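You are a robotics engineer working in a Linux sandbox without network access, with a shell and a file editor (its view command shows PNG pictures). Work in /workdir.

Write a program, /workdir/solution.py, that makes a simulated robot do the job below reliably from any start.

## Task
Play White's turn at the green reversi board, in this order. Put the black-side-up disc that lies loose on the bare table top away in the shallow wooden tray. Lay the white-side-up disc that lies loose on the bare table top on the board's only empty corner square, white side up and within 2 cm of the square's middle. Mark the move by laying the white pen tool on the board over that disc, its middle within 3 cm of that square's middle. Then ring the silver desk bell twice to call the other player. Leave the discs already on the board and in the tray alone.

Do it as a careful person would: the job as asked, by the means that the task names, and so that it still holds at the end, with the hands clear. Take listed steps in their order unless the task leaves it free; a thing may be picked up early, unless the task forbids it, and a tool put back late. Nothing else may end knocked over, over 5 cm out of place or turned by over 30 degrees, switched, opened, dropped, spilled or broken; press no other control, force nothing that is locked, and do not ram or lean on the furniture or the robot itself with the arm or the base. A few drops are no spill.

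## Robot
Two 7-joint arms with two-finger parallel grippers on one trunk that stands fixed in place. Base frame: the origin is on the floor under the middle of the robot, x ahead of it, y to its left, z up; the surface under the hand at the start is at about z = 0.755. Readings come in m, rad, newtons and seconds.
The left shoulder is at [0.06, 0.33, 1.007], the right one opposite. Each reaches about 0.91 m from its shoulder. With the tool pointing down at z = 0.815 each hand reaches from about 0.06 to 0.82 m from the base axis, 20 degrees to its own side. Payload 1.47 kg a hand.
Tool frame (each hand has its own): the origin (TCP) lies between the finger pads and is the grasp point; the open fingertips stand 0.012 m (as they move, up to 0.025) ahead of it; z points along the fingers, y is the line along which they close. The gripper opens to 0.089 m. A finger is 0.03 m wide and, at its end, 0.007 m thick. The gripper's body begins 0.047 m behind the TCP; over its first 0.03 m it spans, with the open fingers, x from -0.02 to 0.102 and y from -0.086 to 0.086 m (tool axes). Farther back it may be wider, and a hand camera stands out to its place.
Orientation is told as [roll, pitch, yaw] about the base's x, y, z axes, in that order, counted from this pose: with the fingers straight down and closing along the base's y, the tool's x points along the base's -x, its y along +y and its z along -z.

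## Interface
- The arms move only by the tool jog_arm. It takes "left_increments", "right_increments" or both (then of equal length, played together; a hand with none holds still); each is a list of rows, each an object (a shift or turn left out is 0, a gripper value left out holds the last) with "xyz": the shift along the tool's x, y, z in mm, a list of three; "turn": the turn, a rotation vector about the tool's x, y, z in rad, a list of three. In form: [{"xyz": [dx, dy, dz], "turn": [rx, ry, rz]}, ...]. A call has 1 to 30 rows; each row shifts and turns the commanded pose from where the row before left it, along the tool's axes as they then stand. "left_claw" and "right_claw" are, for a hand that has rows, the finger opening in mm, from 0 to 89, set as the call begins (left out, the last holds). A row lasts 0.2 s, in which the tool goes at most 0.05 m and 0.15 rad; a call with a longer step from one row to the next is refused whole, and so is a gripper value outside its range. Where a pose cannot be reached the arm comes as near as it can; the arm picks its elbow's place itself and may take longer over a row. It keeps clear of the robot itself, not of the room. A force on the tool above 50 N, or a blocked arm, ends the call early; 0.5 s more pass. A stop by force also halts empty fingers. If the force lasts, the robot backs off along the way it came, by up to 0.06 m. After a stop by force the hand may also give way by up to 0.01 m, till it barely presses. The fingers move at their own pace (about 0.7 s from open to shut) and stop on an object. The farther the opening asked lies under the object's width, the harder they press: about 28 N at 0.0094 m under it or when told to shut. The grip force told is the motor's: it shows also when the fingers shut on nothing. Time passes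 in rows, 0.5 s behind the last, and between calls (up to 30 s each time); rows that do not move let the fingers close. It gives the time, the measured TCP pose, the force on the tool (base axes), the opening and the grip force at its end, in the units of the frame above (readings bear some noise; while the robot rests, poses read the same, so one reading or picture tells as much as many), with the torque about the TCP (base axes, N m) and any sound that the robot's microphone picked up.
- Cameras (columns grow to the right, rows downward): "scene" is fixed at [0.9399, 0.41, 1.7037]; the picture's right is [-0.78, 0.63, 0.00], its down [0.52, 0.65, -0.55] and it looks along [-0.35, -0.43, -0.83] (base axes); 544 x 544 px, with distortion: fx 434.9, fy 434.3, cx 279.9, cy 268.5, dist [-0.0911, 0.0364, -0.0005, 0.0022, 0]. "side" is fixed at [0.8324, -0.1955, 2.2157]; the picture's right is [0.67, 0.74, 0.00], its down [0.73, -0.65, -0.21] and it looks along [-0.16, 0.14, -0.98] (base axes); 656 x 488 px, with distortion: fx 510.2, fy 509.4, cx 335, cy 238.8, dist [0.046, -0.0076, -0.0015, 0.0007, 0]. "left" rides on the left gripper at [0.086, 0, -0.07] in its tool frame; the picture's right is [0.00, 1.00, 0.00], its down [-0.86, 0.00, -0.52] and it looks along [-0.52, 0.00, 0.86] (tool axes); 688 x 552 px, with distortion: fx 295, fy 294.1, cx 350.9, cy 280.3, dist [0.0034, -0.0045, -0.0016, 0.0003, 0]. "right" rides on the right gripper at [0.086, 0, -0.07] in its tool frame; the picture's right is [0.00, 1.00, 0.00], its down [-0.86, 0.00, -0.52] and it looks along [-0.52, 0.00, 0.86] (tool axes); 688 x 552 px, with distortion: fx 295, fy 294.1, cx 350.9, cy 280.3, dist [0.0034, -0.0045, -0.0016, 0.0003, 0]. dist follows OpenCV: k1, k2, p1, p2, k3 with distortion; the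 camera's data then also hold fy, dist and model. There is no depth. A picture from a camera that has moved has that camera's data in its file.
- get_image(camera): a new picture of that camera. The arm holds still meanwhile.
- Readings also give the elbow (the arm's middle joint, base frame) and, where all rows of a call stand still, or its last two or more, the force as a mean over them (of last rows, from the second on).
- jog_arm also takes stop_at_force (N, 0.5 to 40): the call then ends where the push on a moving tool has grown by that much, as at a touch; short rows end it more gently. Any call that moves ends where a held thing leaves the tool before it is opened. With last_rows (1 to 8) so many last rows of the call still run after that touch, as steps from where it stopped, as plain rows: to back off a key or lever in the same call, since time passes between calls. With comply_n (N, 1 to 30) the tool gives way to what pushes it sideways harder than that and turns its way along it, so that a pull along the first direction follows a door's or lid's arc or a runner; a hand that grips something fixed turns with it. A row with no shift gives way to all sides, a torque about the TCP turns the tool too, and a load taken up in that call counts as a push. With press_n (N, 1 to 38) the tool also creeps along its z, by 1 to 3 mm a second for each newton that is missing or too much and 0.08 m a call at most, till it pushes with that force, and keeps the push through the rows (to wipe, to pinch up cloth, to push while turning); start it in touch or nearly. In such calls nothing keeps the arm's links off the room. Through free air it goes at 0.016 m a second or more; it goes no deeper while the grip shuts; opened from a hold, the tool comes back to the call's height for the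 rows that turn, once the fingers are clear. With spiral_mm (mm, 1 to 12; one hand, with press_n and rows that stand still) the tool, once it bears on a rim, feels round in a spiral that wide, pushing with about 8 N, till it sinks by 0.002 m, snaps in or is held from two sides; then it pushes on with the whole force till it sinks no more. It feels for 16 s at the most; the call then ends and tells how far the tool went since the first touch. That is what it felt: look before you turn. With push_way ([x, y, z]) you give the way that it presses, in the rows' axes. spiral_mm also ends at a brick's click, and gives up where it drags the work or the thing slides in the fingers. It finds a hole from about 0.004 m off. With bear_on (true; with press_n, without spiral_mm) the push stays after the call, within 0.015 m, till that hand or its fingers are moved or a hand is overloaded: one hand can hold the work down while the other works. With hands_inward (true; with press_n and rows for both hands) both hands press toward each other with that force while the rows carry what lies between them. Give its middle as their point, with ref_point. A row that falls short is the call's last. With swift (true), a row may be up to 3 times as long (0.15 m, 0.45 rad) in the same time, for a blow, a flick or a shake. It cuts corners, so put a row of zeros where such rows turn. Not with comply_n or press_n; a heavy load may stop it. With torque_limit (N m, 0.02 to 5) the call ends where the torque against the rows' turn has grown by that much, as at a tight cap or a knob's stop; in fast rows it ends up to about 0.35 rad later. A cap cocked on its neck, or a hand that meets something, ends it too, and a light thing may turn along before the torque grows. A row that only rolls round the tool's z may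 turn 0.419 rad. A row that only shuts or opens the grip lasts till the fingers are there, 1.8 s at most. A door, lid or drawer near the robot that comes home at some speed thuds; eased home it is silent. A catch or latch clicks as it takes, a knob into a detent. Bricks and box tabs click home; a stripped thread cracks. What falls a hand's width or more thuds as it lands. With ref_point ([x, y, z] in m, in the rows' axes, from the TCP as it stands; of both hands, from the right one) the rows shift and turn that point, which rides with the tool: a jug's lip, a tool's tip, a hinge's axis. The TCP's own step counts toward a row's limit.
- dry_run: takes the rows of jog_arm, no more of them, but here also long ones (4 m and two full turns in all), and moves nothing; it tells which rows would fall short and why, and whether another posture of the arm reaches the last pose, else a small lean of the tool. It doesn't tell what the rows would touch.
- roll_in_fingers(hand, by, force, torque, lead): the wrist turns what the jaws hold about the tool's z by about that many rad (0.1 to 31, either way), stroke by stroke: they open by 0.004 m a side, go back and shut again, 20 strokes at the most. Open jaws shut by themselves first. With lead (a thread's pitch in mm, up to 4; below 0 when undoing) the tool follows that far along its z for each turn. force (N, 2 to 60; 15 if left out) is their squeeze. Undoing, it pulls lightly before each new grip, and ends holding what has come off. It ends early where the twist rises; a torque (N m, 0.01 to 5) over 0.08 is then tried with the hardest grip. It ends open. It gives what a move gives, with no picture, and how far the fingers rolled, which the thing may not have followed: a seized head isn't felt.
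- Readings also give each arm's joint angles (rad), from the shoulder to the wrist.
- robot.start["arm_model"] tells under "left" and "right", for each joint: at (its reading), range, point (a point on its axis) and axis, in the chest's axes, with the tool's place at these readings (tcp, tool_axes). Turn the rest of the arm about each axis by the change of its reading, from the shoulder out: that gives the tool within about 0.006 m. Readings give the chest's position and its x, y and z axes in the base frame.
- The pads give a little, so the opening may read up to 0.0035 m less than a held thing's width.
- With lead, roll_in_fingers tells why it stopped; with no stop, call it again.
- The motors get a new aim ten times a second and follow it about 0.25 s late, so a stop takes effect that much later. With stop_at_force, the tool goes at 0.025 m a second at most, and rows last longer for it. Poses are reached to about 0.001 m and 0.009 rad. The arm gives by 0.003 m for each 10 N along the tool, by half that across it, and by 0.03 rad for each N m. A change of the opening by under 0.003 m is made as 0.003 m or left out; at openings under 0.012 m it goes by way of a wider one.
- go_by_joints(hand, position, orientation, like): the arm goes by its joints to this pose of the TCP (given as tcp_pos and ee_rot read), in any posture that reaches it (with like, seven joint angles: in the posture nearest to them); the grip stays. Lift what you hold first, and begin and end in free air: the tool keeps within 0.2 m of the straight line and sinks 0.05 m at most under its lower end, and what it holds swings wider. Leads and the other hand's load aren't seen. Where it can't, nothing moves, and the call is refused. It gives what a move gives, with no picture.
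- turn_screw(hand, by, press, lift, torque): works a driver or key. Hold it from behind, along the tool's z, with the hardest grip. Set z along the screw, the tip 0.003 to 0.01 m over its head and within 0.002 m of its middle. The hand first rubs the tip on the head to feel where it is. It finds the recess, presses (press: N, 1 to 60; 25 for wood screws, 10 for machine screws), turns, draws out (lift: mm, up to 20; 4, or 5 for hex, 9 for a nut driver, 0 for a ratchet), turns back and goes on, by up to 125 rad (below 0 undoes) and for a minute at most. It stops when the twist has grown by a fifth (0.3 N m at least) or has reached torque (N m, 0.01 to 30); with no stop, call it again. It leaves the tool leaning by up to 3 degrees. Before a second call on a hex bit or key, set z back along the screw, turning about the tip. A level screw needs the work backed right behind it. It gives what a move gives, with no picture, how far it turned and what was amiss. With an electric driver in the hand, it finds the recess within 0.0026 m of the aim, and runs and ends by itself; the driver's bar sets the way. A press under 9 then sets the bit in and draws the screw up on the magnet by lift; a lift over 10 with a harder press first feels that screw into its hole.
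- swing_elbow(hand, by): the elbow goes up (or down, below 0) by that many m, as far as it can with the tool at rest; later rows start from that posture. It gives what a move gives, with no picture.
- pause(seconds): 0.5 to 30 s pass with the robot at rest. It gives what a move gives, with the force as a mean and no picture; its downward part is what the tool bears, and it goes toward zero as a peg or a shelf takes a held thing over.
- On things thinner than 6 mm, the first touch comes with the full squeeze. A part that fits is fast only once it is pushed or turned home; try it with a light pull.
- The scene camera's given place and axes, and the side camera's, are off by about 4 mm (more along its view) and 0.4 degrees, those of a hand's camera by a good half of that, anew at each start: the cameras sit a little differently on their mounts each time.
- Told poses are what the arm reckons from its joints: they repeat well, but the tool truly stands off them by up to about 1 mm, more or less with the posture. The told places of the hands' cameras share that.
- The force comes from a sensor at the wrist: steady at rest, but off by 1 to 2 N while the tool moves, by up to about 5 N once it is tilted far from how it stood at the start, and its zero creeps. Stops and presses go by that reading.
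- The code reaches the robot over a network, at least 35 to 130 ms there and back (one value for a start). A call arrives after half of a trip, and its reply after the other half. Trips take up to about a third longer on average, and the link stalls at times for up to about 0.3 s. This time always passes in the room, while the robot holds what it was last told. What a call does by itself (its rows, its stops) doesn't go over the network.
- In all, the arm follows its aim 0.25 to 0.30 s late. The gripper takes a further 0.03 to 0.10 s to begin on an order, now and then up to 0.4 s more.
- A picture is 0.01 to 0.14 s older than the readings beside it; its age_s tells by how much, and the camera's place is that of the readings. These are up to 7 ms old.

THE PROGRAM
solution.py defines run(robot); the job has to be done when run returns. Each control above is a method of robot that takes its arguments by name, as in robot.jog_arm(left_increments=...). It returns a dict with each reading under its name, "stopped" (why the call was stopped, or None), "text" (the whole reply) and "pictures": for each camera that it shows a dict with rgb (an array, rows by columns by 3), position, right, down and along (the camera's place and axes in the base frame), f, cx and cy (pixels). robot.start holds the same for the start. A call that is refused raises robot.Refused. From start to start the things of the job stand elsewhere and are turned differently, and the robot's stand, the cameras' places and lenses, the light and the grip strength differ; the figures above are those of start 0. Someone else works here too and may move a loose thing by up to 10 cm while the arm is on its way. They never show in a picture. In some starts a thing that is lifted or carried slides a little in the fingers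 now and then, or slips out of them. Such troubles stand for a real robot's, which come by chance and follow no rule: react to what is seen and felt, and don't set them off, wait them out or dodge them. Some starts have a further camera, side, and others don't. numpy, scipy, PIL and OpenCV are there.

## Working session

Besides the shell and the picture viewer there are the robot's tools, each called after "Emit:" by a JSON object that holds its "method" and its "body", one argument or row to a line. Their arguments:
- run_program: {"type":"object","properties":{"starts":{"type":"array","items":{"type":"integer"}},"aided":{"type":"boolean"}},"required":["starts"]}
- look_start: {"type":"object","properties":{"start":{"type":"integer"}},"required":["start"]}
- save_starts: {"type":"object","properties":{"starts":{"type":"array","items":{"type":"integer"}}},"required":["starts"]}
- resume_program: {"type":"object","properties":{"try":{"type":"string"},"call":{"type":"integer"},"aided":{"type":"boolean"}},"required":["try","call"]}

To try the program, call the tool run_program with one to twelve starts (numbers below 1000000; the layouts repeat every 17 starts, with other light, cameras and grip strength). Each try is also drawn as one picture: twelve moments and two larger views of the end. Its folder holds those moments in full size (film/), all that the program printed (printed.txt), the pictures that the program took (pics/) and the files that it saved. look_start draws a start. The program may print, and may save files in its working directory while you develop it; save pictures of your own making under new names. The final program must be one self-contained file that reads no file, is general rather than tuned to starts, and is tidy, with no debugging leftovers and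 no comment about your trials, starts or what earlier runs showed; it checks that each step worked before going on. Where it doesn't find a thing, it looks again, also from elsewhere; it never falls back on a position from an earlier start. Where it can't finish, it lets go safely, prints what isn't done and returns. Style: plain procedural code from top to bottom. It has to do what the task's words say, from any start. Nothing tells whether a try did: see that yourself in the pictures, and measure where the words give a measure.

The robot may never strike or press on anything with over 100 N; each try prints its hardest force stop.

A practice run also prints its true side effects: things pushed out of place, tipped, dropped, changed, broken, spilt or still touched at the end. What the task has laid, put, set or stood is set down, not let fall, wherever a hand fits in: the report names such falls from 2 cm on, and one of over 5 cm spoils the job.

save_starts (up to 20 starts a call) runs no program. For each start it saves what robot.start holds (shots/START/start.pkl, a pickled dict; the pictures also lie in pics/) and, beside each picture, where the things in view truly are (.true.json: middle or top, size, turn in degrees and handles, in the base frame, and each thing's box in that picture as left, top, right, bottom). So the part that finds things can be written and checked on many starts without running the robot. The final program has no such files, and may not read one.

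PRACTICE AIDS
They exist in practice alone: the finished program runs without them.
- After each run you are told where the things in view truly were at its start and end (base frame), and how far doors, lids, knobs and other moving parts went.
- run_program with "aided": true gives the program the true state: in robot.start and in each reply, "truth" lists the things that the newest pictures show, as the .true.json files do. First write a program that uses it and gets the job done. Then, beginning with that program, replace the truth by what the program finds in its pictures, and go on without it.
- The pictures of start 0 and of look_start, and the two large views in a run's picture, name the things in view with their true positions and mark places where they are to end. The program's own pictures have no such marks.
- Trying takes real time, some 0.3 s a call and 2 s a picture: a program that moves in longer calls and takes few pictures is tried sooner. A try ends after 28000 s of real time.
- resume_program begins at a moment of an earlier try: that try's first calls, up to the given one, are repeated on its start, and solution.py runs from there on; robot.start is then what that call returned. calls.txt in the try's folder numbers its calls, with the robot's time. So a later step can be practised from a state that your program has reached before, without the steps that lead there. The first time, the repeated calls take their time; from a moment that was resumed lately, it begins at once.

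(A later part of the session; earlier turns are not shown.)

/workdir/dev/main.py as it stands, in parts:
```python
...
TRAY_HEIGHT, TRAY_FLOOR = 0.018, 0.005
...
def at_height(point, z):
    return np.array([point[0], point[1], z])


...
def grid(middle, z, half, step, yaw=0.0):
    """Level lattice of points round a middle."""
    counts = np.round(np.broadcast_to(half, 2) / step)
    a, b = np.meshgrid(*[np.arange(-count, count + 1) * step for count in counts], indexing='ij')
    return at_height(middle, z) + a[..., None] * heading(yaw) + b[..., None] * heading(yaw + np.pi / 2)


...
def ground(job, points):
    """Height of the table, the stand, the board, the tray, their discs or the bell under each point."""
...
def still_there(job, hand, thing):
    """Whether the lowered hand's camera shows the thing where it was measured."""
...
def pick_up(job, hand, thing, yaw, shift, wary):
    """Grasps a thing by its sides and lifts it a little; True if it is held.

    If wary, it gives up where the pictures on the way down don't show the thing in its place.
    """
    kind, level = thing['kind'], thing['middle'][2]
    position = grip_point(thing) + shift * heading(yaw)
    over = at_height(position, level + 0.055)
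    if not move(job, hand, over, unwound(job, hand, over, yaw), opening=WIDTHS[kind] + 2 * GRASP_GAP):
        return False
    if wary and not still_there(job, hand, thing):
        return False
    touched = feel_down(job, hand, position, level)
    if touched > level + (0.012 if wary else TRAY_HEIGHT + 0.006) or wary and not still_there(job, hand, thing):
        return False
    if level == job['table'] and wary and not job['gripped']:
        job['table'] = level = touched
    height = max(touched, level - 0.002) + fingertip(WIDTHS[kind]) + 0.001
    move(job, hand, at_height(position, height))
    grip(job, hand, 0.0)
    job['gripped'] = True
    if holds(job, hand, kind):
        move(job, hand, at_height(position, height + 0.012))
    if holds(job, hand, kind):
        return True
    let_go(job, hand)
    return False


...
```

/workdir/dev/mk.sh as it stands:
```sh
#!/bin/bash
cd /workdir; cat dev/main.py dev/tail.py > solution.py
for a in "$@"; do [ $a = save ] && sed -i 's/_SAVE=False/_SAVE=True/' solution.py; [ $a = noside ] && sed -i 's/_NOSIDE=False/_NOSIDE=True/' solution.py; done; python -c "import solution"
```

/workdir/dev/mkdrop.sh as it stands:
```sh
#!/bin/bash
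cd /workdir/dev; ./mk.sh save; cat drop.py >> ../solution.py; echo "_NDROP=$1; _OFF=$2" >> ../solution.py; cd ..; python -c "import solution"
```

```bash
cd /workdir; python dev/sm.py 020; sed -n '/DROP/,$p' runs/020_start126/log.txt | grep -v " pic " | cut -c1-200 | head -150
```

```text
020_start126 240.1 black[22, -1] white[4, 2] pen[2, 115] q7 2.498 clicks 0 sup [0.72, 1, 1, 0.96, 0.92]
      141.5 carry pen; 144.3 tilt pen 31; 144.3 observe pen; 147.3 observe pen; 152.7 is_over_disc pen; 158.5 still_there pen; 158.5 pick_up pen; 164.4 is_over_disc pen; 168.9 pick_up pen; 174.5 is_over_disc pen; 178.8 pick_up pen; 184.4 is_over_disc pen; 188.7 pick_up pen; 193.1 is_over_disc pen; 197.5 pick_up pen; 201.7 is_over_disc pen; 205.2 he tool passed its limit at 50 N (the reading; 205.2 pick_up pen; 208.7 is_over_disc pen; 213.2 pick_up pen; 217.5 is_over_disc pen; 221.8 pick_up pen; 227.5 is_over_disc pen; 231.7 pick_up pen; 236.0 is_over_disc pen
020_start129 201.9 black[22, 0] white[6, 1] pen[3, 7] q7 2.395 clicks 2 sup [0.7, 1, 1, 0.88, 0.81]
      151.4 carry pen
 137.7 DROP pen end
 138.7    jog right 1 [0.601, -0.0784, 0.8261] [0.003, 0.005, -1.571] w 0.0168 g 0.1 q7 -1.089  
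 139.6    jog right 1 [0.601, -0.0785, 0.8261] [0.003, 0.005, -1.571] w 0.0168 g 0.1 q7 -1.089  
 140.4    jog right 1 [0.6007, -0.0784, 0.8539] [0.003, -0.005, -1.571] w 0.0168 g 0.1 q7 -1.084  
 141.5    jog right 1 [0.6006, -0.0785, 0.8557] [-0.002, -0.002, -1.571] w 0.0 g 20.3 q7 -1.089  
 141.5 carry . right pen [0.6022, -0.0848, 0.7815] 4.7115 -> False
 142.8    jog right 3 [0.6013, -0.0789, 0.9449] [-0.002, -0.002, -1.571] w 0.0 g 20.0 q7 -1.098  
 144.3    jog right 1 [0.6011, -0.1046, 0.945] [-0.002, -0.002, -1.569] w 0.0887 g 0.1 q7 -1.141  
 144.3       TRUTH white [0.607, -0.101, 0.781] yaw -82.0 tilt 0
 144.3       TRUTH pen [0.605, 0.012, 0.764] yaw -84.0 tilt 31
 144.3 observe . . <pen [0.6013, -0.0783, 0.8551] yaw=0.000 s=0.00> -> None
 147.3    jog right 9 [0.6772, -0.0876, 0.9453] [-0.003, -0.002, -2.768] w 0.0887 g 0.0 q7 -0.021  
 147.3 observe . . <pen [0.7013, -0.0783, 0.8551] yaw=0.000 s=0.00> -> None
 149.2    jog right 5 [0.5267, -0.002, 0.9446] [-0.001, 0.0, -2.768] w 0.0887 g 0.1 q7 0.223  
 149.2 observe . . <pen [0.5513, 0.0083, 0.8551] yaw=0.000 s=0.00> -> <pen [0.5988, 0.0346, 0.7247] yaw=4.808 s=0.92>
 150.5    jog right 2 [0.5781, 0.0201, 0.9455] [-0.001, -0.002, -2.549] w 0.0887 g 0.0 q7 -0.009  
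 150.5 observe . . <pen [0.5988, 0.0346, 0.7247] yaw=4.808 s=0.92> -> <pen [0.5938, 0.0218, 0.7247] yaw=4.707 s=1.00>
 151.6    jog right 1 [0.5724, 0.0079, 0.9451] [-0.001, 0.0, -2.55] w 0.0887 g 0.0 q7 -0.017  
 151.6 observe . . <pen [0.5938, 0.0218, 0.7247] yaw=4.707 s=1.00> -> <pen [0.5943, 0.0238, 0.7247] yaw=4.720 s=0.98>
 152.7    jog right 1 [0.5733, 0.0089, 0.9452] [-0.001, 0.0, -2.55] w 0.0887 g 0.2 q7 -0.017  
 152.7 observe . . <pen [0.5943, 0.0238, 0.7247] yaw=4.720 s=0.98> -> <pen [0.5945, 0.0237, 0.7247] yaw=4.717 s=0.96>
 152.7 find . pen right [0.6013, -0.0783, 0.8551] -> <pen [0.5945, 0.0237, 0.7247] yaw=4.717 s=0.96>
 152.7 plan_grasp . right <pen [0.5945, 0.0237, 0.7247] yaw=4.717 s=0.96> [] -> [4.7175,-0.0070,-0.0101]
 152.7 measure_board . <board [0.7491, -0.2495, 0.7815] yaw=1.570 s=0.00> -> <board [0.75, -0.2496, 0.7818] yaw=1.571 s=0.00>
 152.7 off_corner . . [0.5947, 0.0032, 0.7247] -> [0.1058, 0.0083]
 152.7 is_over_disc . <pen [0.5945, 0.0237, 0.7247] yaw=4.717 s=0.96> -> False
 152.7 plan_grasp . right <pen [0.5945, 0.0237, 0.7247] yaw=4.717 s=0.96> [] -> [4.7175,-0.0070,-0.0101]
 155.5    jog right 8 [0.5953, -0.0013, 0.9454] [0.002, 0.0, -1.564] w 0.0887 g 0.1 q7 -0.983  
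 155.5 observe . . <pen [0.5945, 0.0237, 0.7247] yaw=4.717 s=0.96> -> <pen [0.5993, 0.0218, 0.7247] yaw=4.817 s=1.00>
 156.6    jog right 1 [0.5992, -0.0044, 0.9445] [0.002, -0.001, -1.567] w 0.0887 g 0.1 q7 -0.988  
 156.6 observe . . <pen [0.5993, 0.0218, 0.7247] yaw=4.817 s=1.00> -> <pen [0.5987, 0.0223, 0.7247] yaw=4.810 s=1.00>
 158.5    jog right 5 [0.6009, 0.0204, 0.7813] [0.0, -0.003, -1.567] w 0.0287 g 0.4 q7 -0.932  
 158.5 still_there . right <pen [0.5987, 0.0223, 0.7247] yaw=4.810 s=1.00> -> False
 158.5 pick_up . right <pen [0.5987, 0.0223, 0.7247] yaw=4.810 s=1.00> 4.7175 -0.0070 True -> False
 161.1    jog right 5 [0.5999, 0.0203, 0.9433] [-0.002, -0.004, -1.567] w 0.0287 g 0.1 q7 -0.946  
 163.2    jog right 1 [0.5955, -0.0015, 0.9453] [0.003, 0.007, -1.567] w 0.0887 g 0.1 q7 -0.976  
 163.2 observe . . <pen [0.5945, 0.0237, 0.7247] yaw=0.000 s=0.00> -> <pen [0.5994, 0.0218, 0.7247] yaw=4.820 s=1.00>
 164.4    jog right 1 [0.5997, -0.0041, 0.9446] [-0.002, -0.005, -1.567] w 0.0887 g 0.0 q7 -0.979  
 164.4 observe . . <pen [0.5994, 0.0218, 0.7247] yaw=4.820 s=1.00> -> <pen [0.5989, 0.0212, 0.7247] yaw=4.810 s=1.00>
 164.4 find . pen right [0.5945, 0.0237, 0.7247] -> <pen [0.5989, 0.0212, 0.7247] yaw=4.810 s=1.00>
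 164.4 plan_grasp . right <pen [0.5989, 0.0212, 0.7247] yaw=4.810 s=1.00> [] -> [4.8097,-0.0070,-0.0140]
 164.4 measure_board . <board [0.7491, -0.2495, 0.7815] yaw=1.570 s=0.00> -> <board [0.749, -0.2492, 0.7818] yaw=1.570 s=0.00>
 164.4 off_corner . . [0.6009, 0.0008, 0.7247] -> [0.1028, 0.0014]
 164.4 is_over_disc . <pen [0.5989, 0.0212, 0.7247] yaw=4.810 s=1.00> -> False
 164.4 plan_grasp . right <pen [0.5989, 0.0212, 0.7247] yaw=4.810 s=1.00> [] -> [4.8097,-0.0070,-0.0140]
 165.9    jog right 1 [0.6015, -0.0048, 0.944] [-0.003, 0.003, -1.473] w 0.0887 g 0.1 q7 -1.091  
 165.9 observe . . <pen [0.5989, 0.0212, 0.7247] yaw=4.810 s=1.00> -> <pen [0.5993, 0.0218, 0.7247] yaw=4.822 s=1.00>
 167.8    jog right 5 [0.6005, 0.0198, 0.7812] [0.005, 0.0, -1.475] w 0.0287 g 0.2 q7 -1.028  
 168.9    jog right 15 [0.6004, 0.0197, 0.7812] [0.004, 0.0, -1.475] w 0.0287 g 0.1 q7 -1.028  stopped in row 2 (right hand): the force on the tool changed by as much as was asked; the 
 168.9 feel_down . right [0.5996, 0.0198, 0.7247] 0.7247 -> 0.7562
 168.9 pick_up . right <pen [0.5993, 0.0218, 0.7247] yaw=4.822 s=1.00> 4.8097 -0.0070 False -> False
 171.3    jog right 5 [0.6003, 0.02, 0.9437] [0.0, -0.002, -1.473] w 0.0287 g 0.1 q7 -1.042  
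 173.4    jog right 1 [0.6008, -0.0049, 0.9453] [-0.002, 0.003, -1.473] w 0.0887 g 0.2 q7 -1.08  
 173.4 observe . . <pen [0.5989, 0.0212, 0.7247] yaw=0.000 s=0.00> -> <pen [0.5995, 0.023, 0.7247] yaw=4.823 s=1.00>
 174.5    jog right 1 [0.6017, -0.0033, 0.9442] [-0.003, 0.003, -1.473] w 0.0887 g 0.1 q7 -1.079  
 174.5 observe . . <pen [0.5995, 0.023, 0.7247] yaw=4.823 s=1.00> -> <pen [0.5993, 0.0225, 0.7247] yaw=4.826 s=1.00>
 174.5 find . pen right [0.5989, 0.0212, 0.7247] -> <pen [0.5993, 0.0225, 0.7247] yaw=4.826 s=1.00>
 174.5 measure_board . <board [0.7491, -0.2495, 0.7815] yaw=1.570 s=0.00> -> <board [0.749, -0.2487, 0.7819] yaw=1.571 s=0.00>
 174.5 off_corner . . [0.6016, 0.0021, 0.7247] -> [0.1038, 0.0004]
 174.5 is_over_disc . <pen [0.5993, 0.0225, 0.7247] yaw=4.826 s=1.00> -> False
 174.5 plan_grasp . right <pen [0.5993, 0.0225, 0.7247] yaw=4.826 s=1.00> [4.8097] -> [4.8257,-0.0070,-0.0132]
 175.8    jog right 1 [0.6017, -0.0033, 0.9455] [0.0, -0.005, -1.456] w 0.0887 g 0.0 q7 -1.091  
 175.8 observe . . <pen [0.5993, 0.0225, 0.7247] yaw=4.826 s=1.00> -> <pen [0.5993, 0.0229, 0.7247] yaw=4.826 s=1.00>
 177.8    jog right 5 [0.6001, 0.0214, 0.7813] [-0.003, -0.005, -1.458] w 0.0284 g 0.3 q7 -1.03  
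 178.8    jog right 15 [0.5997, 0.0211, 0.7814] [-0.003, 0.002, -1.457] w 0.0284 g 0.3 q7 -1.035  stopped in row 2 (right hand): the force on the tool changed by as much as was asked; the 
 178.8 feel_down . right [0.5995, 0.021, 0.7247] 0.7247 -> 0.7564
 178.8 pick_up . right <pen [0.5993, 0.0229, 0.7247] yaw=4.826 s=1.00> 4.8257 -0.0070 False -> False
 181.2    jog right 5 [0.599, 0.0211, 0.9441] [-0.003, 0.002, -1.457] w 0.0284 g 0.1 q7 -1.051  
 183.3    jog right 1 [0.6015, -0.0038, 0.9447] [0.004, -0.001, -1.456] w 0.0887 g 0.2 q7 -1.084  
 183.3 observe . . <pen [0.5993, 0.0225, 0.7247] yaw=0.000 s=0.00> -> <pen [0.5994, 0.0219, 0.7247] yaw=4.825 s=1.00>
 184.4    jog right 1 [0.6016, -0.0038, 0.9446] [0.004, -0.001, -1.456] w 0.0887 g 0.0 q7 -1.084  
 184.4 observe . . <pen [0.5994, 0.0219, 0.7247] yaw=4.825 s=1.00> -> <pen [0.5993, 0.0224, 0.7247] yaw=4.825 s=1.00>
 184.4 find . pen right [0.5993, 0.0225, 0.7247] -> <pen [0.5993, 0.0224, 0.7247] yaw=4.825 s=1.00>
 184.4 measure_board . <board [0.7491, -0.2495, 0.7815] yaw=1.570 s=0.00> -> <board [0.7486, -0.2483, 0.7823] yaw=1.570 s=0.00>
 184.4 off_corner . . [0.6016, 0.002, 0.7247] -> [0.1033, 0.0001]
 184.4 is_over_disc . <pen [0.5993, 0.0224, 0.7247] yaw=4.825 s=1.00> -> False
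 184.4 plan_grasp . right <pen [0.5993, 0.0224, 0.7247] yaw=4.825 s=1.00> [4.8097,4.8257] -> [4.8246,-0.0070,-0.0132]
 185.7    jog right 1 [0.6027, -0.0034, 0.9444] [0.004, -0.001, -1.456] w 0.0887 g 0.0 q7 -1.084  
 185.7 observe . . <pen [0.5993, 0.0224, 0.7247] yaw=4.825 s=1.00> -> <pen [0.5995, 0.0218, 0.7247] yaw=4.821 s=1.00>
 187.6    jog right 5 [0.6005, 0.02, 0.7811] [0.002, -0.003, -1.457] w 0.0287 g 0.6 q7 -1.023  
 188.7    jog right 15 [0.6003, 0.0198, 0.7812] [0.0, -0.002, -1.455] w 0.0287 g 0.4 q7 -1.025  stopped in row 3 (right hand): the force on the tool changed by as much as was asked; the 
 188.7 feel_down . right [0.5997, 0.0198, 0.7247] 0.7247 -> 0.7562
 188.7 pick_up . right <pen [0.5995, 0.0218, 0.7247] yaw=4.821 s=1.00> 4.8246 -0.0070 False -> False
 190.4    jog right 5 [0.5998, 0.0197, 0.9456] [0.002, -0.002, -1.463] w 0.0287 g 0.0 q7 -1.038  
 191.8    jog right 1 [0.6017, -0.0038, 0.9446] [-0.002, 0.002, -1.457] w 0.0884 g 0.1 q7 -1.08  
 191.8 observe . . <pen [0.5993, 0.0224, 0.7247] yaw=0.000 s=0.00> -> <pen [0.5995, 0.0219, 0.7247] yaw=4.828 s=1.00>
 193.1    jog right 1 [0.6017, -0.0037, 0.9446] [-0.002, 0.002, -1.457] w 0.0884 g 0.0 q7 -1.08  
 193.1 observe . . <pen [0.5995, 0.0219, 0.7247] yaw=4.828 s=1.00> -> <pen [0.5994, 0.0224, 0.7247] yaw=4.827 s=1.00>
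 193.1 find . pen right [0.5993, 0.0224, 0.7247] -> <pen [0.5994, 0.0224, 0.7247] yaw=4.827 s=1.00>
 193.1 measure_board . <board [0.7491, -0.2495, 0.7815] yaw=1.570 s=0.00> -> <board [0.7489, -0.2488, 0.7819] yaw=1.570 s=0.00>
 193.1 off_corner . . [0.6018, 0.0021, 0.7247] -> [0.1038, 0.0002]
 193.1 is_over_disc . <pen [0.5994, 0.0224, 0.7247] yaw=4.827 s=1.00> -> False
 193.1 plan_grasp . right <pen [0.5994, 0.0224, 0.7247] yaw=4.827 s=1.00> [4.8097,4.8257,4.8246] -> [4.8273,-0.0070,-0.0133]
 194.5    jog right 1 [0.6024, -0.0034, 0.9448] [-0.002, 0.002, -1.457] w 0.0884 g 0.1 q7 -1.08  
 194.5 observe . . <pen [0.5994, 0.0224, 0.7247] yaw=4.827 s=1.00> -> <pen [0.5992, 0.0218, 0.7247] yaw=4.822 s=1.00>
 196.4    jog right 5 [0.6001, 0.0202, 0.7812] [0.002, 0.0, -1.457] w 0.0284 g 0.0 q7 -1.016  
 197.5    jog right 15 [0.6002, 0.0201, 0.7812] [0.0, 0.0, -1.457] w 0.0284 g 0.6 q7 -1.016  stopped in row 2 (right hand): the force on the tool changed by as much as was asked; the 
 197.5 feel_down . right [0.5994, 0.0199, 0.7247] 0.7247 -> 0.7562
 197.5 pick_up . right <pen [0.5992, 0.0218, 0.7247] yaw=4.822 s=1.00> 4.8273 -0.0070 False -> False
 199.1    jog right 5 [0.5985, 0.02, 0.9439] [-0.002, 0.002, -1.457] w 0.0284 g 0.1 q7 -1.038  
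 200.5    jog right 1 [0.6017, -0.0034, 0.9449] [0.002, 0.0, -1.458] w 0.0887 g 0.0 q7 -1.072  
 200.5 observe . . <pen [0.5994, 0.0224, 0.7247] yaw=0.000 s=0.00> -> <pen [0.5993, 0.023, 0.7247] yaw=4.825 s=1.00>
 201.7    jog right 1 [0.6016, -0.0034, 0.9448] [0.0, 0.0, -1.458] w 0.0887 g 0.1 q7 -1.072  
 201.7 observe . . <pen [0.5993, 0.023, 0.7247] yaw=4.825 s=1.00> -> <pen [0.5994, 0.0225, 0.7247] yaw=4.827 s=1.00>
 201.7 find . pen right [0.5994, 0.0224, 0.7247] -> <pen [0.5994, 0.0225, 0.7247] yaw=4.827 s=1.00>
 201.7 measure_board . <board [0.7491, -0.2495, 0.7815] yaw=1.570 s=0.00> -> <board [0.7489, -0.2485, 0.7821] yaw=1.570 s=0.00>
 201.7 off_corner . . [0.6017, 0.0021, 0.7247] -> [0.1035, 0.0003]
 201.7 is_over_disc . <pen [0.5994, 0.0225, 0.7247] yaw=4.827 s=1.00> -> False
 201.7 plan_grasp . right <pen [0.5994, 0.0225, 0.7247] yaw=4.827 s=1.00> [4.8097,4.8257,4.8246,4.8273] -> [4.8265,-0.0070,-0.0133]
 203.0    jog right 1 [0.6022, -0.0033, 0.9447] [0.0, 0.0, -1.458] w 0.0887 g 0.0 q7 -1.072  
 203.0 observe . . <pen [0.5994, 0.0225, 0.7247] yaw=4.827 s=1.00> -> <pen [0.5997, 0.022, 0.7247] yaw=4.823 s=1.00>
 205.2    jog right 5 [0.6, 0.0187, 0.7813] [-0.003, -0.007, -1.461] w 0.0287 g 0.0 q7 -1.007  stopped in row 5 (right hand): the force on the tool passed its limit at 50 N (the reading
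 205.2 pick_up . right <pen [0.5997, 0.022, 0.7247] yaw=4.823 s=1.00> 4.8265 -0.0070 False -> False
 206.8    jog right 5 [0.6007, 0.018, 0.9445] [-0.005, -0.006, -1.461] w 0.0287 g 0.1 q7 -1.033  
 207.6    jog right 1 [0.6011, -0.0011, 0.9445] [0.002, 0.002, -1.455] w 0.0887 g 0.1 q7 -1.066  
 207.6 observe . . <pen [0.5994, 0.0225, 0.7247] yaw=0.000 s=0.00> -> <pen [0.5996, 0.021, 0.7247] yaw=4.825 s=1.00>
 208.7    jog right 1 [0.6034, -0.0059, 0.9448] [-0.002, 0.003, -1.458] w 0.0887 g 0.1 q7 -1.073  
 208.7 observe . . <pen [0.5996, 0.021, 0.7247] yaw=4.825 s=1.00> -> <pen [0.5994, 0.0217, 0.7247] yaw=4.819 s=1.00>
 208.7 find . pen right [0.5994, 0.0225, 0.7247] -> <pen [0.5994, 0.0217, 0.7247] yaw=4.819 s=1.00>
 208.7 measure_board . <board [0.7491, -0.2495, 0.7815] yaw=1.570 s=0.00> -> <board [0.7487, -0.2486, 0.782] yaw=1.571 s=0.00>
 208.7 off_corner . . [0.6016, 0.0013, 0.7247] -> [0.1029, 0.0001]
 208.7 is_over_disc . <pen [0.5994, 0.0217, 0.7247] yaw=4.819 s=1.00> -> False
 208.7 plan_grasp . right <pen [0.5994, 0.0217, 0.7247] yaw=4.819 s=1.00> [4.8097,4.8257,4.8246,4.8273] -> [4.8188,-0.0070,-0.0136]
 210.2    jog right 1 [0.6028, -0.0048, 0.945] [-0.002, 0.003, -1.468] w 0.0887 g 0.1 q7 -1.063  
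 210.2 observe . . <pen [0.5994, 0.0217, 0.7247] yaw=4.819 s=1.00> -> <pen [0.5994, 0.0224, 0.7247] yaw=4.818 s=1.00>
 212.1    jog right 5 [0.5997, 0.0202, 0.7815] [-0.002, 0.003, -1.468] w 0.0284 g 0.0 q7 -0.997  
 213.2    jog right 15 [0.5998, 0.0201, 0.7815] [-0.002, 0.003, -1.468] w 0.0287 g 0.0 q7 -0.997  stopped in row 2 (right hand): the force on the tool changed by as much as was asked; the 
 213.2 feel_down . right [0.5996, 0.0204, 0.7247] 0.7247 -> 0.7565
 213.2 pick_up . right <pen [0.5994, 0.0224, 0.7247] yaw=4.818 s=1.00> 4.8188 -0.0070 False -> False
 215.0    jog right 5 [0.5995, 0.0206, 0.9447] [-0.002, 0.005, -1.466] w 0.0287 g 0.0 q7 -1.021  
 216.4    jog right 1 [0.6016, -0.0036, 0.9443] [0.0, -0.002, -1.468] w 0.0887 g 0.1 q7 -1.052  
 216.4 observe . . <pen [0.5994, 0.0217, 0.7247] yaw=0.000 s=0.00> -> <pen [0.5993, 0.0221, 0.7247] yaw=4.824 s=1.00>
 217.5    jog right 1 [0.6016, -0.0036, 0.9443] [0.0, -0.002, -1.468] w 0.0887 g 0.0 q7 -1.052  
 217.5 observe . . <pen [0.5993, 0.0221, 0.7247] yaw=4.824 s=1.00> -> <pen [0.5993, 0.0226, 0.7247] yaw=4.823 s=1.00>
 217.5 find . pen right [0.5994, 0.0217, 0.7247] -> <pen [0.5993, 0.0226, 0.7247] yaw=4.823 s=1.00>
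 217.5 measure_board . <board [0.7491, -0.2495, 0.7815] yaw=1.570 s=0.00> -> <board [0.7489, -0.2486, 0.7823] yaw=1.571 s=0.00>
 217.5 off_corner . . [0.6016, 0.0023, 0.7247] -> [0.1038, 0.0003]
 217.5 is_over_disc . <pen [0.5993, 0.0226, 0.7247] yaw=4.823 s=1.00> -> False
 217.5 plan_grasp . right <pen [0.5993, 0.0226, 0.7247] yaw=4.823 s=1.00> [4.8097,4.8257,4.8246,4.8273] -> [4.8225,-0.0070,-0.0132]
 218.8    jog right 1 [0.602, -0.0022, 0.944] [0.0, -0.003, -1.459] w 0.0887 g 0.0 q7 -1.059  
 218.8 observe . . <pen [0.5993, 0.0226, 0.7247] yaw=4.823 s=1.00> -> <pen [0.5997, 0.0219, 0.7247] yaw=4.825 s=1.00>
 220.7    jog right 5 [0.601, 0.0207, 0.7814] [0.003, -0.002, -1.459] w 0.0287 g 0.0 q7 -0.995  
 221.8    jog right 15 [0.6005, 0.0206, 0.7814] [0.002, -0.002, -1.459] w 0.0284 g 0.1 q7 -0.995  stopped in row 3 (right hand): the force on the tool changed by as much as was asked; the 
 221.8 feel_down . right [0.5999, 0.02, 0.7247] 0.7247 -> 0.7564
 221.8 pick_up . right <pen [0.5997, 0.0219, 0.7247] yaw=4.825 s=1.00> 4.8225 -0.0070 False -> False
 224.2    jog right 5 [0.6001, 0.0193, 0.944] [0.002, -0.002, -1.459] w 0.0287 g 0.0 q7 -1.025  
 226.3    jog right 1 [0.6022, -0.0045, 0.9447] [0.0, 0.005, -1.461] w 0.0884 g 0.0 q7 -1.059  
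 226.3 observe . . <pen [0.5993, 0.0226, 0.7247] yaw=0.000 s=0.00> -> <pen [0.5993, 0.0222, 0.7247] yaw=4.821 s=1.00>
 227.5    jog right 1 [0.6022, -0.0044, 0.9447] [0.0, 0.005, -1.461] w 0.0884 g 0.0 q7 -1.059  
 227.5 observe . . <pen [0.5993, 0.0222, 0.7247] yaw=4.821 s=1.00> -> <pen [0.5993, 0.0229, 0.7247] yaw=4.821 s=1.00>
```

View /workdir/runs/020_start126/film.png

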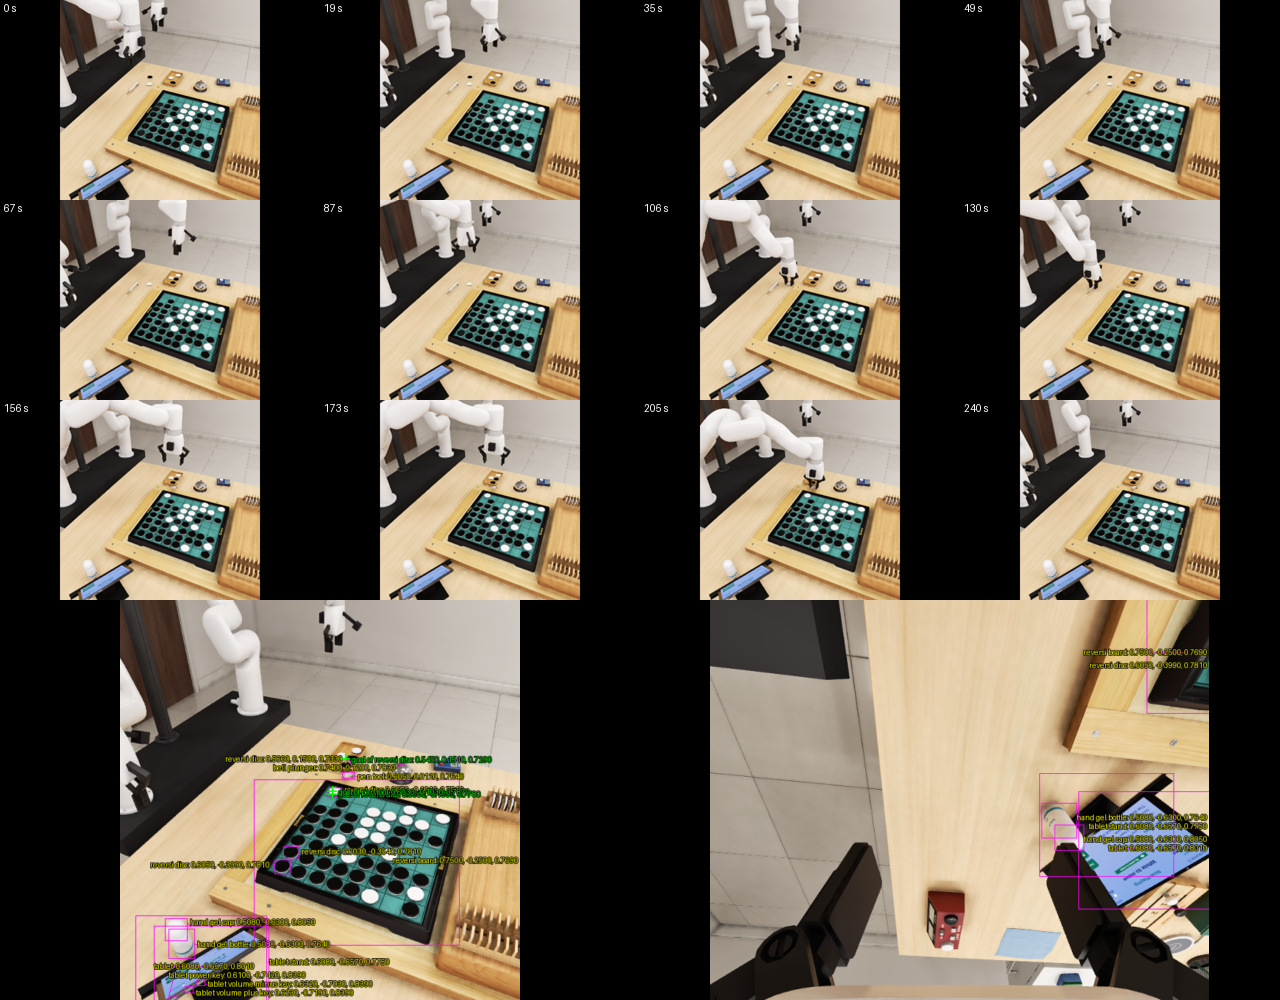

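```bash
cd /workdir/dev; python - <<'E'
s=open('main.py').read()
def rep(a,b):
    global s
    assert s.count(a)==1,(s.count(a),a); s=s.replace(a,b)
rep("""    over = at_height(position, level + 0.055)
""","""    highest = max(level, ground(job, grid(position, 0.0, (0.021, 0.036), 0.003, yaw)).max())
    over = at_height(position, max(level + 0.055, highest + 0.04))
""")
rep("""    if touched > level + (0.012 if wary else TRAY_HEIGHT + 0.006) or wary and not still_there(job, hand, thing):
""","""    if touched > (level if wary else highest + 0.012) + 0.012 or wary and not still_there(job, hand, thing):
""")
open('main.py','w').write(s)
E
awk 'length>120' main.py; ./mkdrop.sh "{'black':0,'white':0,'pen':1}" "{'pen':'end'}"
```

```text
(no output)
```

Emit:
{"method": "run_program", "body": {
  "starts": [126,133,134,135],
  "aided": true
}}

```text
start 126: the program ran to its end; ended at 249 s after 195 calls; force stops 0; side effects: none; picture: runs/021_start126/film.png
truly, at the start (base frame, m): reversi disc middle [0.39, 0.11, 0.728], turned -90.0 degrees; disc tray top [0.545, 0.15, 0.729], turned -90.0 degrees; reversi disc middle [0.425, 0.032, 0.728], turned -82.0 degrees; board square a eight top [0.603, -0.103, 0.778], turned -90.0 degrees; pen tool middle [0.353, -0.051, 0.73], turned -90.0 degrees; reversi board middle [0.75, -0.25, 0.769], turned -90.0 degrees; bell plunger middle [0.74, 0.12, 0.783], slid to -0.0 (shut 0.0, open 0.005); reversi disc middle [0.602, -0.189, 0.781], turned 78.0 degrees; reversi disc middle [0.601, -0.228, 0.781], turned -171.0 degrees; reversi disc middle [0.645, -0.143, 0.781], turned 179.0 degrees; reversi disc middle [0.643, -0.187, 0.781], turned -70.0 degrees; reversi disc middle [0.604, -0.271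, 0.781], turned -60.0 degrees; reversi disc middle [0.644, -0.23, 0.781], turned 41.0 degrees; reversi disc middle [0.601, -0.313, 0.781], turned -23.0 degrees; reversi disc middle [0.645, -0.269, 0.781], turned 115.0 degrees; reversi disc middle [0.687, -0.186, 0.781], turned 142.0 degrees
truly, at the end (base frame, m): reversi disc middle [0.569, 0.15, 0.733], turned -90.0 degrees; disc tray top [0.545, 0.15, 0.729], turned -90.0 degrees; reversi disc middle [0.61, -0.1, 0.781], turned -82.0 degrees; board square a eight top [0.612, -0.103, 0.778], turned -91.0 degrees; pen tool middle [0.607, -0.097, 0.79], turned -90.0 degrees; reversi board middle [0.756, -0.252, 0.769], turned -91.0 degrees; bell plunger middle [0.74, 0.12, 0.783], slid to -0.0 (shut 0.0, open 0.005); hand gel cap middle [0.508, -0.63, 0.805], turned -70.0 degrees; hand gel bottle middle [0.508, -0.63, 0.764], turned -70.0 degrees; tablet middle [0.608, -0.657, 0.801], turned -118.0 degrees; reversi disc middle [0.609, -0.398, 0.781], turned 87.0 degrees; tablet volume minus key middle [0.632, -0.703, 0.839], slid to -0.0 (shut 0.0, open 0.001); tablet stand middle [0.608, -0.657, 0.775], turned -118.0 degrees; tablet volume plus key middle [0.623, -0.719, 0.839], slid to -0.0 (shut 0.0, open 0.001); reversi disc middle [0.608, -0.353, 0.781], turned 50.0 degrees; tablet power key middle [0.61, -0.742, 0.839], slid to -0.0 (shut 0.0, open 0.001)
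truly, parts that move: bell plunger slides from 0 (shut) to 5 (open) mm: -0 at the start, -0 to 4.8 on the way, -0 at the end; tablet volume minus key slides from 0 (shut) to 1 (open) mm: -0 at the start, -0 to -0 on the way, -0 at the end; tablet volume plus key slides from 0 (shut) to 1 (open) mm: -0 at the start, -0 to -0 on the way, -0 at the end; tablet power key slides from 0 (shut) to 1 (open) mm: -0 at the start, -0 to -0 on the way, -0 at the end; zero key slides from 0 (shut) to 2 (open) mm: -0 at the start, -0 to -0 on the way, -0 at the end; count key slides from 0 (shut) to 3 (open) mm: -0 at the start, -0 to -0 on the way, -0 at the end
White's turn is played.

start 133: the program ran to its end; ended at 194 s after 144 calls; force stops 0; side effects: none; picture: runs/021_start133/film.png
truly, at the start (base frame, m): reversi disc middle [0.435, 0.081, 0.728], turned 73.0 degrees; disc tray top [0.595, 0.1, 0.729], turned -90.0 degrees; reversi disc middle [0.449, -0.041, 0.728], turned 92.0 degrees; board square a eight top [0.653, -0.153, 0.778], turned -90.0 degrees; pen tool middle [0.402, -0.115, 0.73], turned -90.0 degrees; reversi board middle [0.8, -0.3, 0.769], turned -90.0 degrees; bell plunger middle [0.79, 0.07, 0.783], slid to -0.0 (shut 0.0, open 0.005); reversi disc middle [0.579, 0.1, 0.733], turned -40.0 degrees; disc tray middle [0.595, 0.1, 0.733], turned -90.0 degrees; reversi disc middle [0.613, 0.15, 0.733], turned -90.0 degrees; reversi disc middle [0.612, 0.05, 0.733], turned 10.0 degrees; reversi disc middle [0.652, -0.239, 0.781], turned 78.0 degrees; reversi disc middle [0.651, -0.278, 0.781], turned -171.0 degrees; reversi disc middle [0.654, -0.321, 0.781], turned -60.0 degrees; reversi disc middle [0.695, -0.193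, 0.781], turned 179.0 degrees; reversi disc middle [0.693, -0.237, 0.781], turned -70.0 degrees
truly, at the end (base frame, m): reversi disc middle [0.617, 0.099, 0.733], turned 71.0 degrees; disc tray top [0.595, 0.1, 0.729], turned -90.0 degrees; reversi disc middle [0.658, -0.154, 0.781], turned 92.0 degrees; board square a eight top [0.653, -0.153, 0.778], turned -90.0 degrees; pen tool middle [0.656, -0.147, 0.79], turned -90.0 degrees; reversi board middle [0.8, -0.3, 0.769], turned -90.0 degrees; bell plunger middle [0.791, 0.069, 0.783], slid to -0.0 (shut 0.0, open 0.005); hand gel cap middle [0.558, -0.68, 0.805], turned -70.0 degrees; hand gel bottle middle [0.558, -0.68, 0.764], turned -70.0 degrees; reversi disc middle [0.655, -0.449, 0.781], turned 88.0 degrees; reversi disc middle [0.653, -0.404, 0.781], turned 51.0 degrees; reversi disc middle [0.651, -0.363, 0.781], turned -23.0 degrees; tablet middle [0.658, -0.707, 0.801], turned -118.0 degrees; reversi disc middle [0.696, -0.45, 0.781], turned -77.0 degrees; reversi disc middle [0.654, -0.321, 0.781], turned -60.0 degrees; reversi disc middle [0.695, -0.407, 0.781], turned 14.0 degrees
truly, parts that move: bell plunger slides from 0 (shut) to 5 (open) mm: -0 at the start, -0 to 4.8 on the way, -0 at the end; zero key slides from 0 (shut) to 2 (open) mm: -0 at the start, -0 to -0 on the way, -0 at the end; count key slides from 0 (shut) to 3 (open) mm: -0 at the start, -0 to -0 on the way, -0 at the end
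White's turn is played.

start 134: the program ran to its end; ended at 207 s after 149 calls; force stops 0; side effects: pen tool was let fall 2 cm into its place; picture: runs/021_start134/film.png
truly, at the start (base frame, m): reversi disc middle [0.313, 0.09, 0.728], turned -119.0 degrees; disc tray top [0.545, 0.15, 0.729], turned -90.0 degrees; reversi disc middle [0.41, 0.001, 0.728], turned 117.0 degrees; board square a eight top [0.603, -0.103, 0.778], turned -90.0 degrees; pen tool middle [0.294, -0.071, 0.73], turned -90.0 degrees; reversi board middle [0.75, -0.25, 0.769], turned -90.0 degrees; bell plunger middle [0.74, 0.12, 0.783], slid to -0.0 (shut 0.0, open 0.005); reversi disc middle [0.602, -0.189, 0.781], turned 78.0 degrees; reversi disc middle [0.601, -0.228, 0.781], turned -171.0 degrees; reversi disc middle [0.645, -0.143, 0.781], turned 179.0 degrees; reversi disc middle [0.643, -0.186, 0.781], turned -70.0 degrees; reversi disc middle [0.604, -0.27, 0.781], turned -60.0 degrees; reversi disc middle [0.644, -0.23, 0.781], turned 41.0 degrees; reversi disc middle [0.601, -0.313, 0.781], turned -23.0 degrees; reversi disc middle [0.645, -0.269, 0.781], turned 115.0 degrees; reversi disc middle [0.687, -0.186, 0.781], turned 142.0 degrees
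truly, at the end (base frame, m): reversi disc middle [0.567, 0.151, 0.733], turned -119.0 degrees; disc tray top [0.545, 0.15, 0.729], turned -90.0 degrees; reversi disc middle [0.609, -0.105, 0.781], turned 116.0 degrees; board square a eight top [0.603, -0.103, 0.778], turned -90.0 degrees; pen tool middle [0.607, -0.093, 0.79], turned -99.0 degrees; reversi board middle [0.75, -0.25, 0.769], turned -90.0 degrees; bell plunger middle [0.74, 0.12, 0.783], slid to -0.0 (shut 0.0, open 0.005); hand gel cap middle [0.508, -0.63, 0.805], turned -70.0 degrees; hand gel bottle middle [0.508, -0.63, 0.764], turned -70.0 degrees; tablet middle [0.608, -0.656, 0.801], turned -118.0 degrees; reversi disc middle [0.605, -0.399, 0.781], turned 88.0 degrees; reversi disc middle [0.604, -0.354, 0.781], turned 51.0 degrees; tablet stand middle [0.609, -0.657, 0.775], turned -118.0 degrees; reversi disc middle [0.646, -0.399, 0.781], turned -77.0 degrees; reversi disc middle [0.601, -0.313, 0.781], turned -23.0 degrees; reversi disc middle [0.645, -0.357, 0.781], turned 14.0 degrees
truly, parts that move: bell plunger slides from 0 (shut) to 5 (open) mm: -0 at the start, -0 to 4.8 on the way, -0 at the end; zero key slides from 0 (shut) to 2 (open) mm: -0 at the start, -0 to -0 on the way, -0 at the end; count key slides from 0 (shut) to 3 (open) mm: -0 at the start, -0 to -0 on the way, -0 at the end
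White's turn is played.

start 135: the program ran to its end; ended at 199 s after 143 calls; force stops 0; side effects: none; picture: runs/021_start135/film.png
truly, at the start (base frame, m): reversi disc middle [0.358, 0.152, 0.728], turned -86.0 degrees; disc tray top [0.545, 0.2, 0.729], turned -90.0 degrees; reversi disc middle [0.387, 0.042, 0.728], turned 84.0 degrees; board square a eight top [0.603, -0.053, 0.778], turned -90.0 degrees; pen tool middle [0.34, 0.0, 0.73], turned -90.0 degrees; reversi board middle [0.75, -0.2, 0.769], turned -90.0 degrees; bell plunger middle [0.74, 0.17, 0.783], slid to -0.0 (shut 0.0, open 0.005); reversi disc middle [0.601, -0.178, 0.781], turned -171.0 degrees; reversi disc middle [0.602, -0.139, 0.781], turned 78.0 degrees; reversi disc middle [0.604, -0.22, 0.781], turned -60.0 degrees; reversi disc middle [0.643, -0.136, 0.781], turned -70.0 degrees; reversi disc middle [0.644, -0.18, 0.781], turned 41.0 degrees; reversi disc middle [0.601, -0.263, 0.781], turned -23.0 degrees; reversi disc middle [0.645, -0.093, 0.781], turned 179.0 degrees; reversi disc middle [0.645, -0.219, 0.781], turned 115.0 degrees; reversi disc middle [0.647, -0.261, 0.781], turned -134.0 degrees
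truly, at the end (base frame, m): reversi disc middle [0.568, 0.2, 0.733], turned -86.0 degrees; disc tray top [0.545, 0.2, 0.729], turned -90.0 degrees; reversi disc middle [0.608, -0.055, 0.781], turned 82.0 degrees; board square a eight top [0.603, -0.053, 0.778], turned -90.0 degrees; pen tool middle [0.606, -0.047, 0.79], turned -90.0 degrees; reversi board middle [0.75, -0.2, 0.769], turned -90.0 degrees; bell plunger middle [0.74, 0.17, 0.783], slid to -0.0 (shut 0.0, open 0.005); hand gel cap middle [0.508, -0.58, 0.805], turned -70.0 degrees; hand gel bottle middle [0.508, -0.58, 0.764], turned -70.0 degrees; tablet middle [0.608, -0.606, 0.801], turned -118.0 degrees; tablet volume plus key middle [0.623, -0.669, 0.839], slid to -0.0 (shut 0.0, open 0.001); tablet volume minus key middle [0.632, -0.652, 0.839], slid to -0.0 (shut 0.0, open 0.001); tablet power key middle [0.611, -0.692, 0.839], slid to -0.0 (shut 0.0, open 0.001); tablet stand middle [0.609, -0.607, 0.775], turned -118.0 degrees; reversi disc middle [0.605, -0.349, 0.781], turned 88.0 degrees; black clock key middle [0.352, -0.846, 0.779], slid to -0.0 (shut 0.0, open 0.004)
truly, parts that move: bell plunger slides from 0 (shut) to 5 (open) mm: -0 at the start, -0 to 4.7 on the way, -0 at the end; zero key slides from 0 (shut) to 2 (open) mm: -0 at the start, -0 to -0 on the way, -0 at the end; count key slides from 0 (shut) to 3 (open) mm: -0 at the start, -0 to -0 on the way, -0 at the end; tablet volume plus key slides from 0 (shut) to 1 (open) mm: -0 at the start, -0 to -0 on the way, -0 at the end; tablet volume minus key slides from 0 (shut) to 1 (open) mm: -0 at the start, -0 to -0 on the way, -0 at the end; tablet power key slides from 0 (shut) to 1 (open) mm: -0 at the start, -0 to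 -0 on the way, -0 at the end; black clock key slides from 0 (shut) to 4 (open) mm: -0 at the start, -0 to -0 on the way, -0 at the end
White's turn is played.
```

```bash
cd /workdir; python dev/sm.py 021
```

```text
021_start126 249.3 black[24, 0] white[-2, 3] pen[-5, 6] q7 2.498 clicks 2 sup [0.72, 1, 1, 0.96, 0.81]
      58.8 pick_up black; 121.8 g left the tool; the commanded pose is now th; 121.8 carry white; 124.5 tilt white 10; 125.5 is_on_corner white; 141.9 MOVED square [0.009 0.    0.   ]; 141.9 MOVED board [ 0.006 -0.002  0.   ]; 152.0 still_there pen; 152.0 pick_up pen; 155.2 observe pen; 156.8 observe pen; 171.1  left the tool; the commanded pose is now the; 176.7 carry pen; 179.3 observe pen; 182.3 observe pen; 184.4 observe pen; 186.2 observe pen; 220.0 measure_board board; 220.0 measure_board board
021_start133 193.6 black[22, -1] white[6, 0] pen[3, 6] q7 2.923 clicks 2 sup [1, 1, 1, 0.96, 0.81]
      144.8 carry pen
021_start134 206.5 black[22, 1] white[6, -2] pen[4, 10] q7 2.555 clicks 2 sup [0.72, 1, 1, 0.9, 0.81]
      136.4 carry pen; 138.6 tilt pen 20; 138.6 observe pen; 141.3 observe pen; 151.5 still_there pen; 151.5 pick_up pen
021_start135 198.6 black[23, 0] white[5, -1] pen[3, 6] q7 2.283 clicks 2 sup [0.7, 1, 1, 0.88, 0.81]
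      125.3 still_there pen; 125.3 pick_up pen; 147.2 carry pen
```

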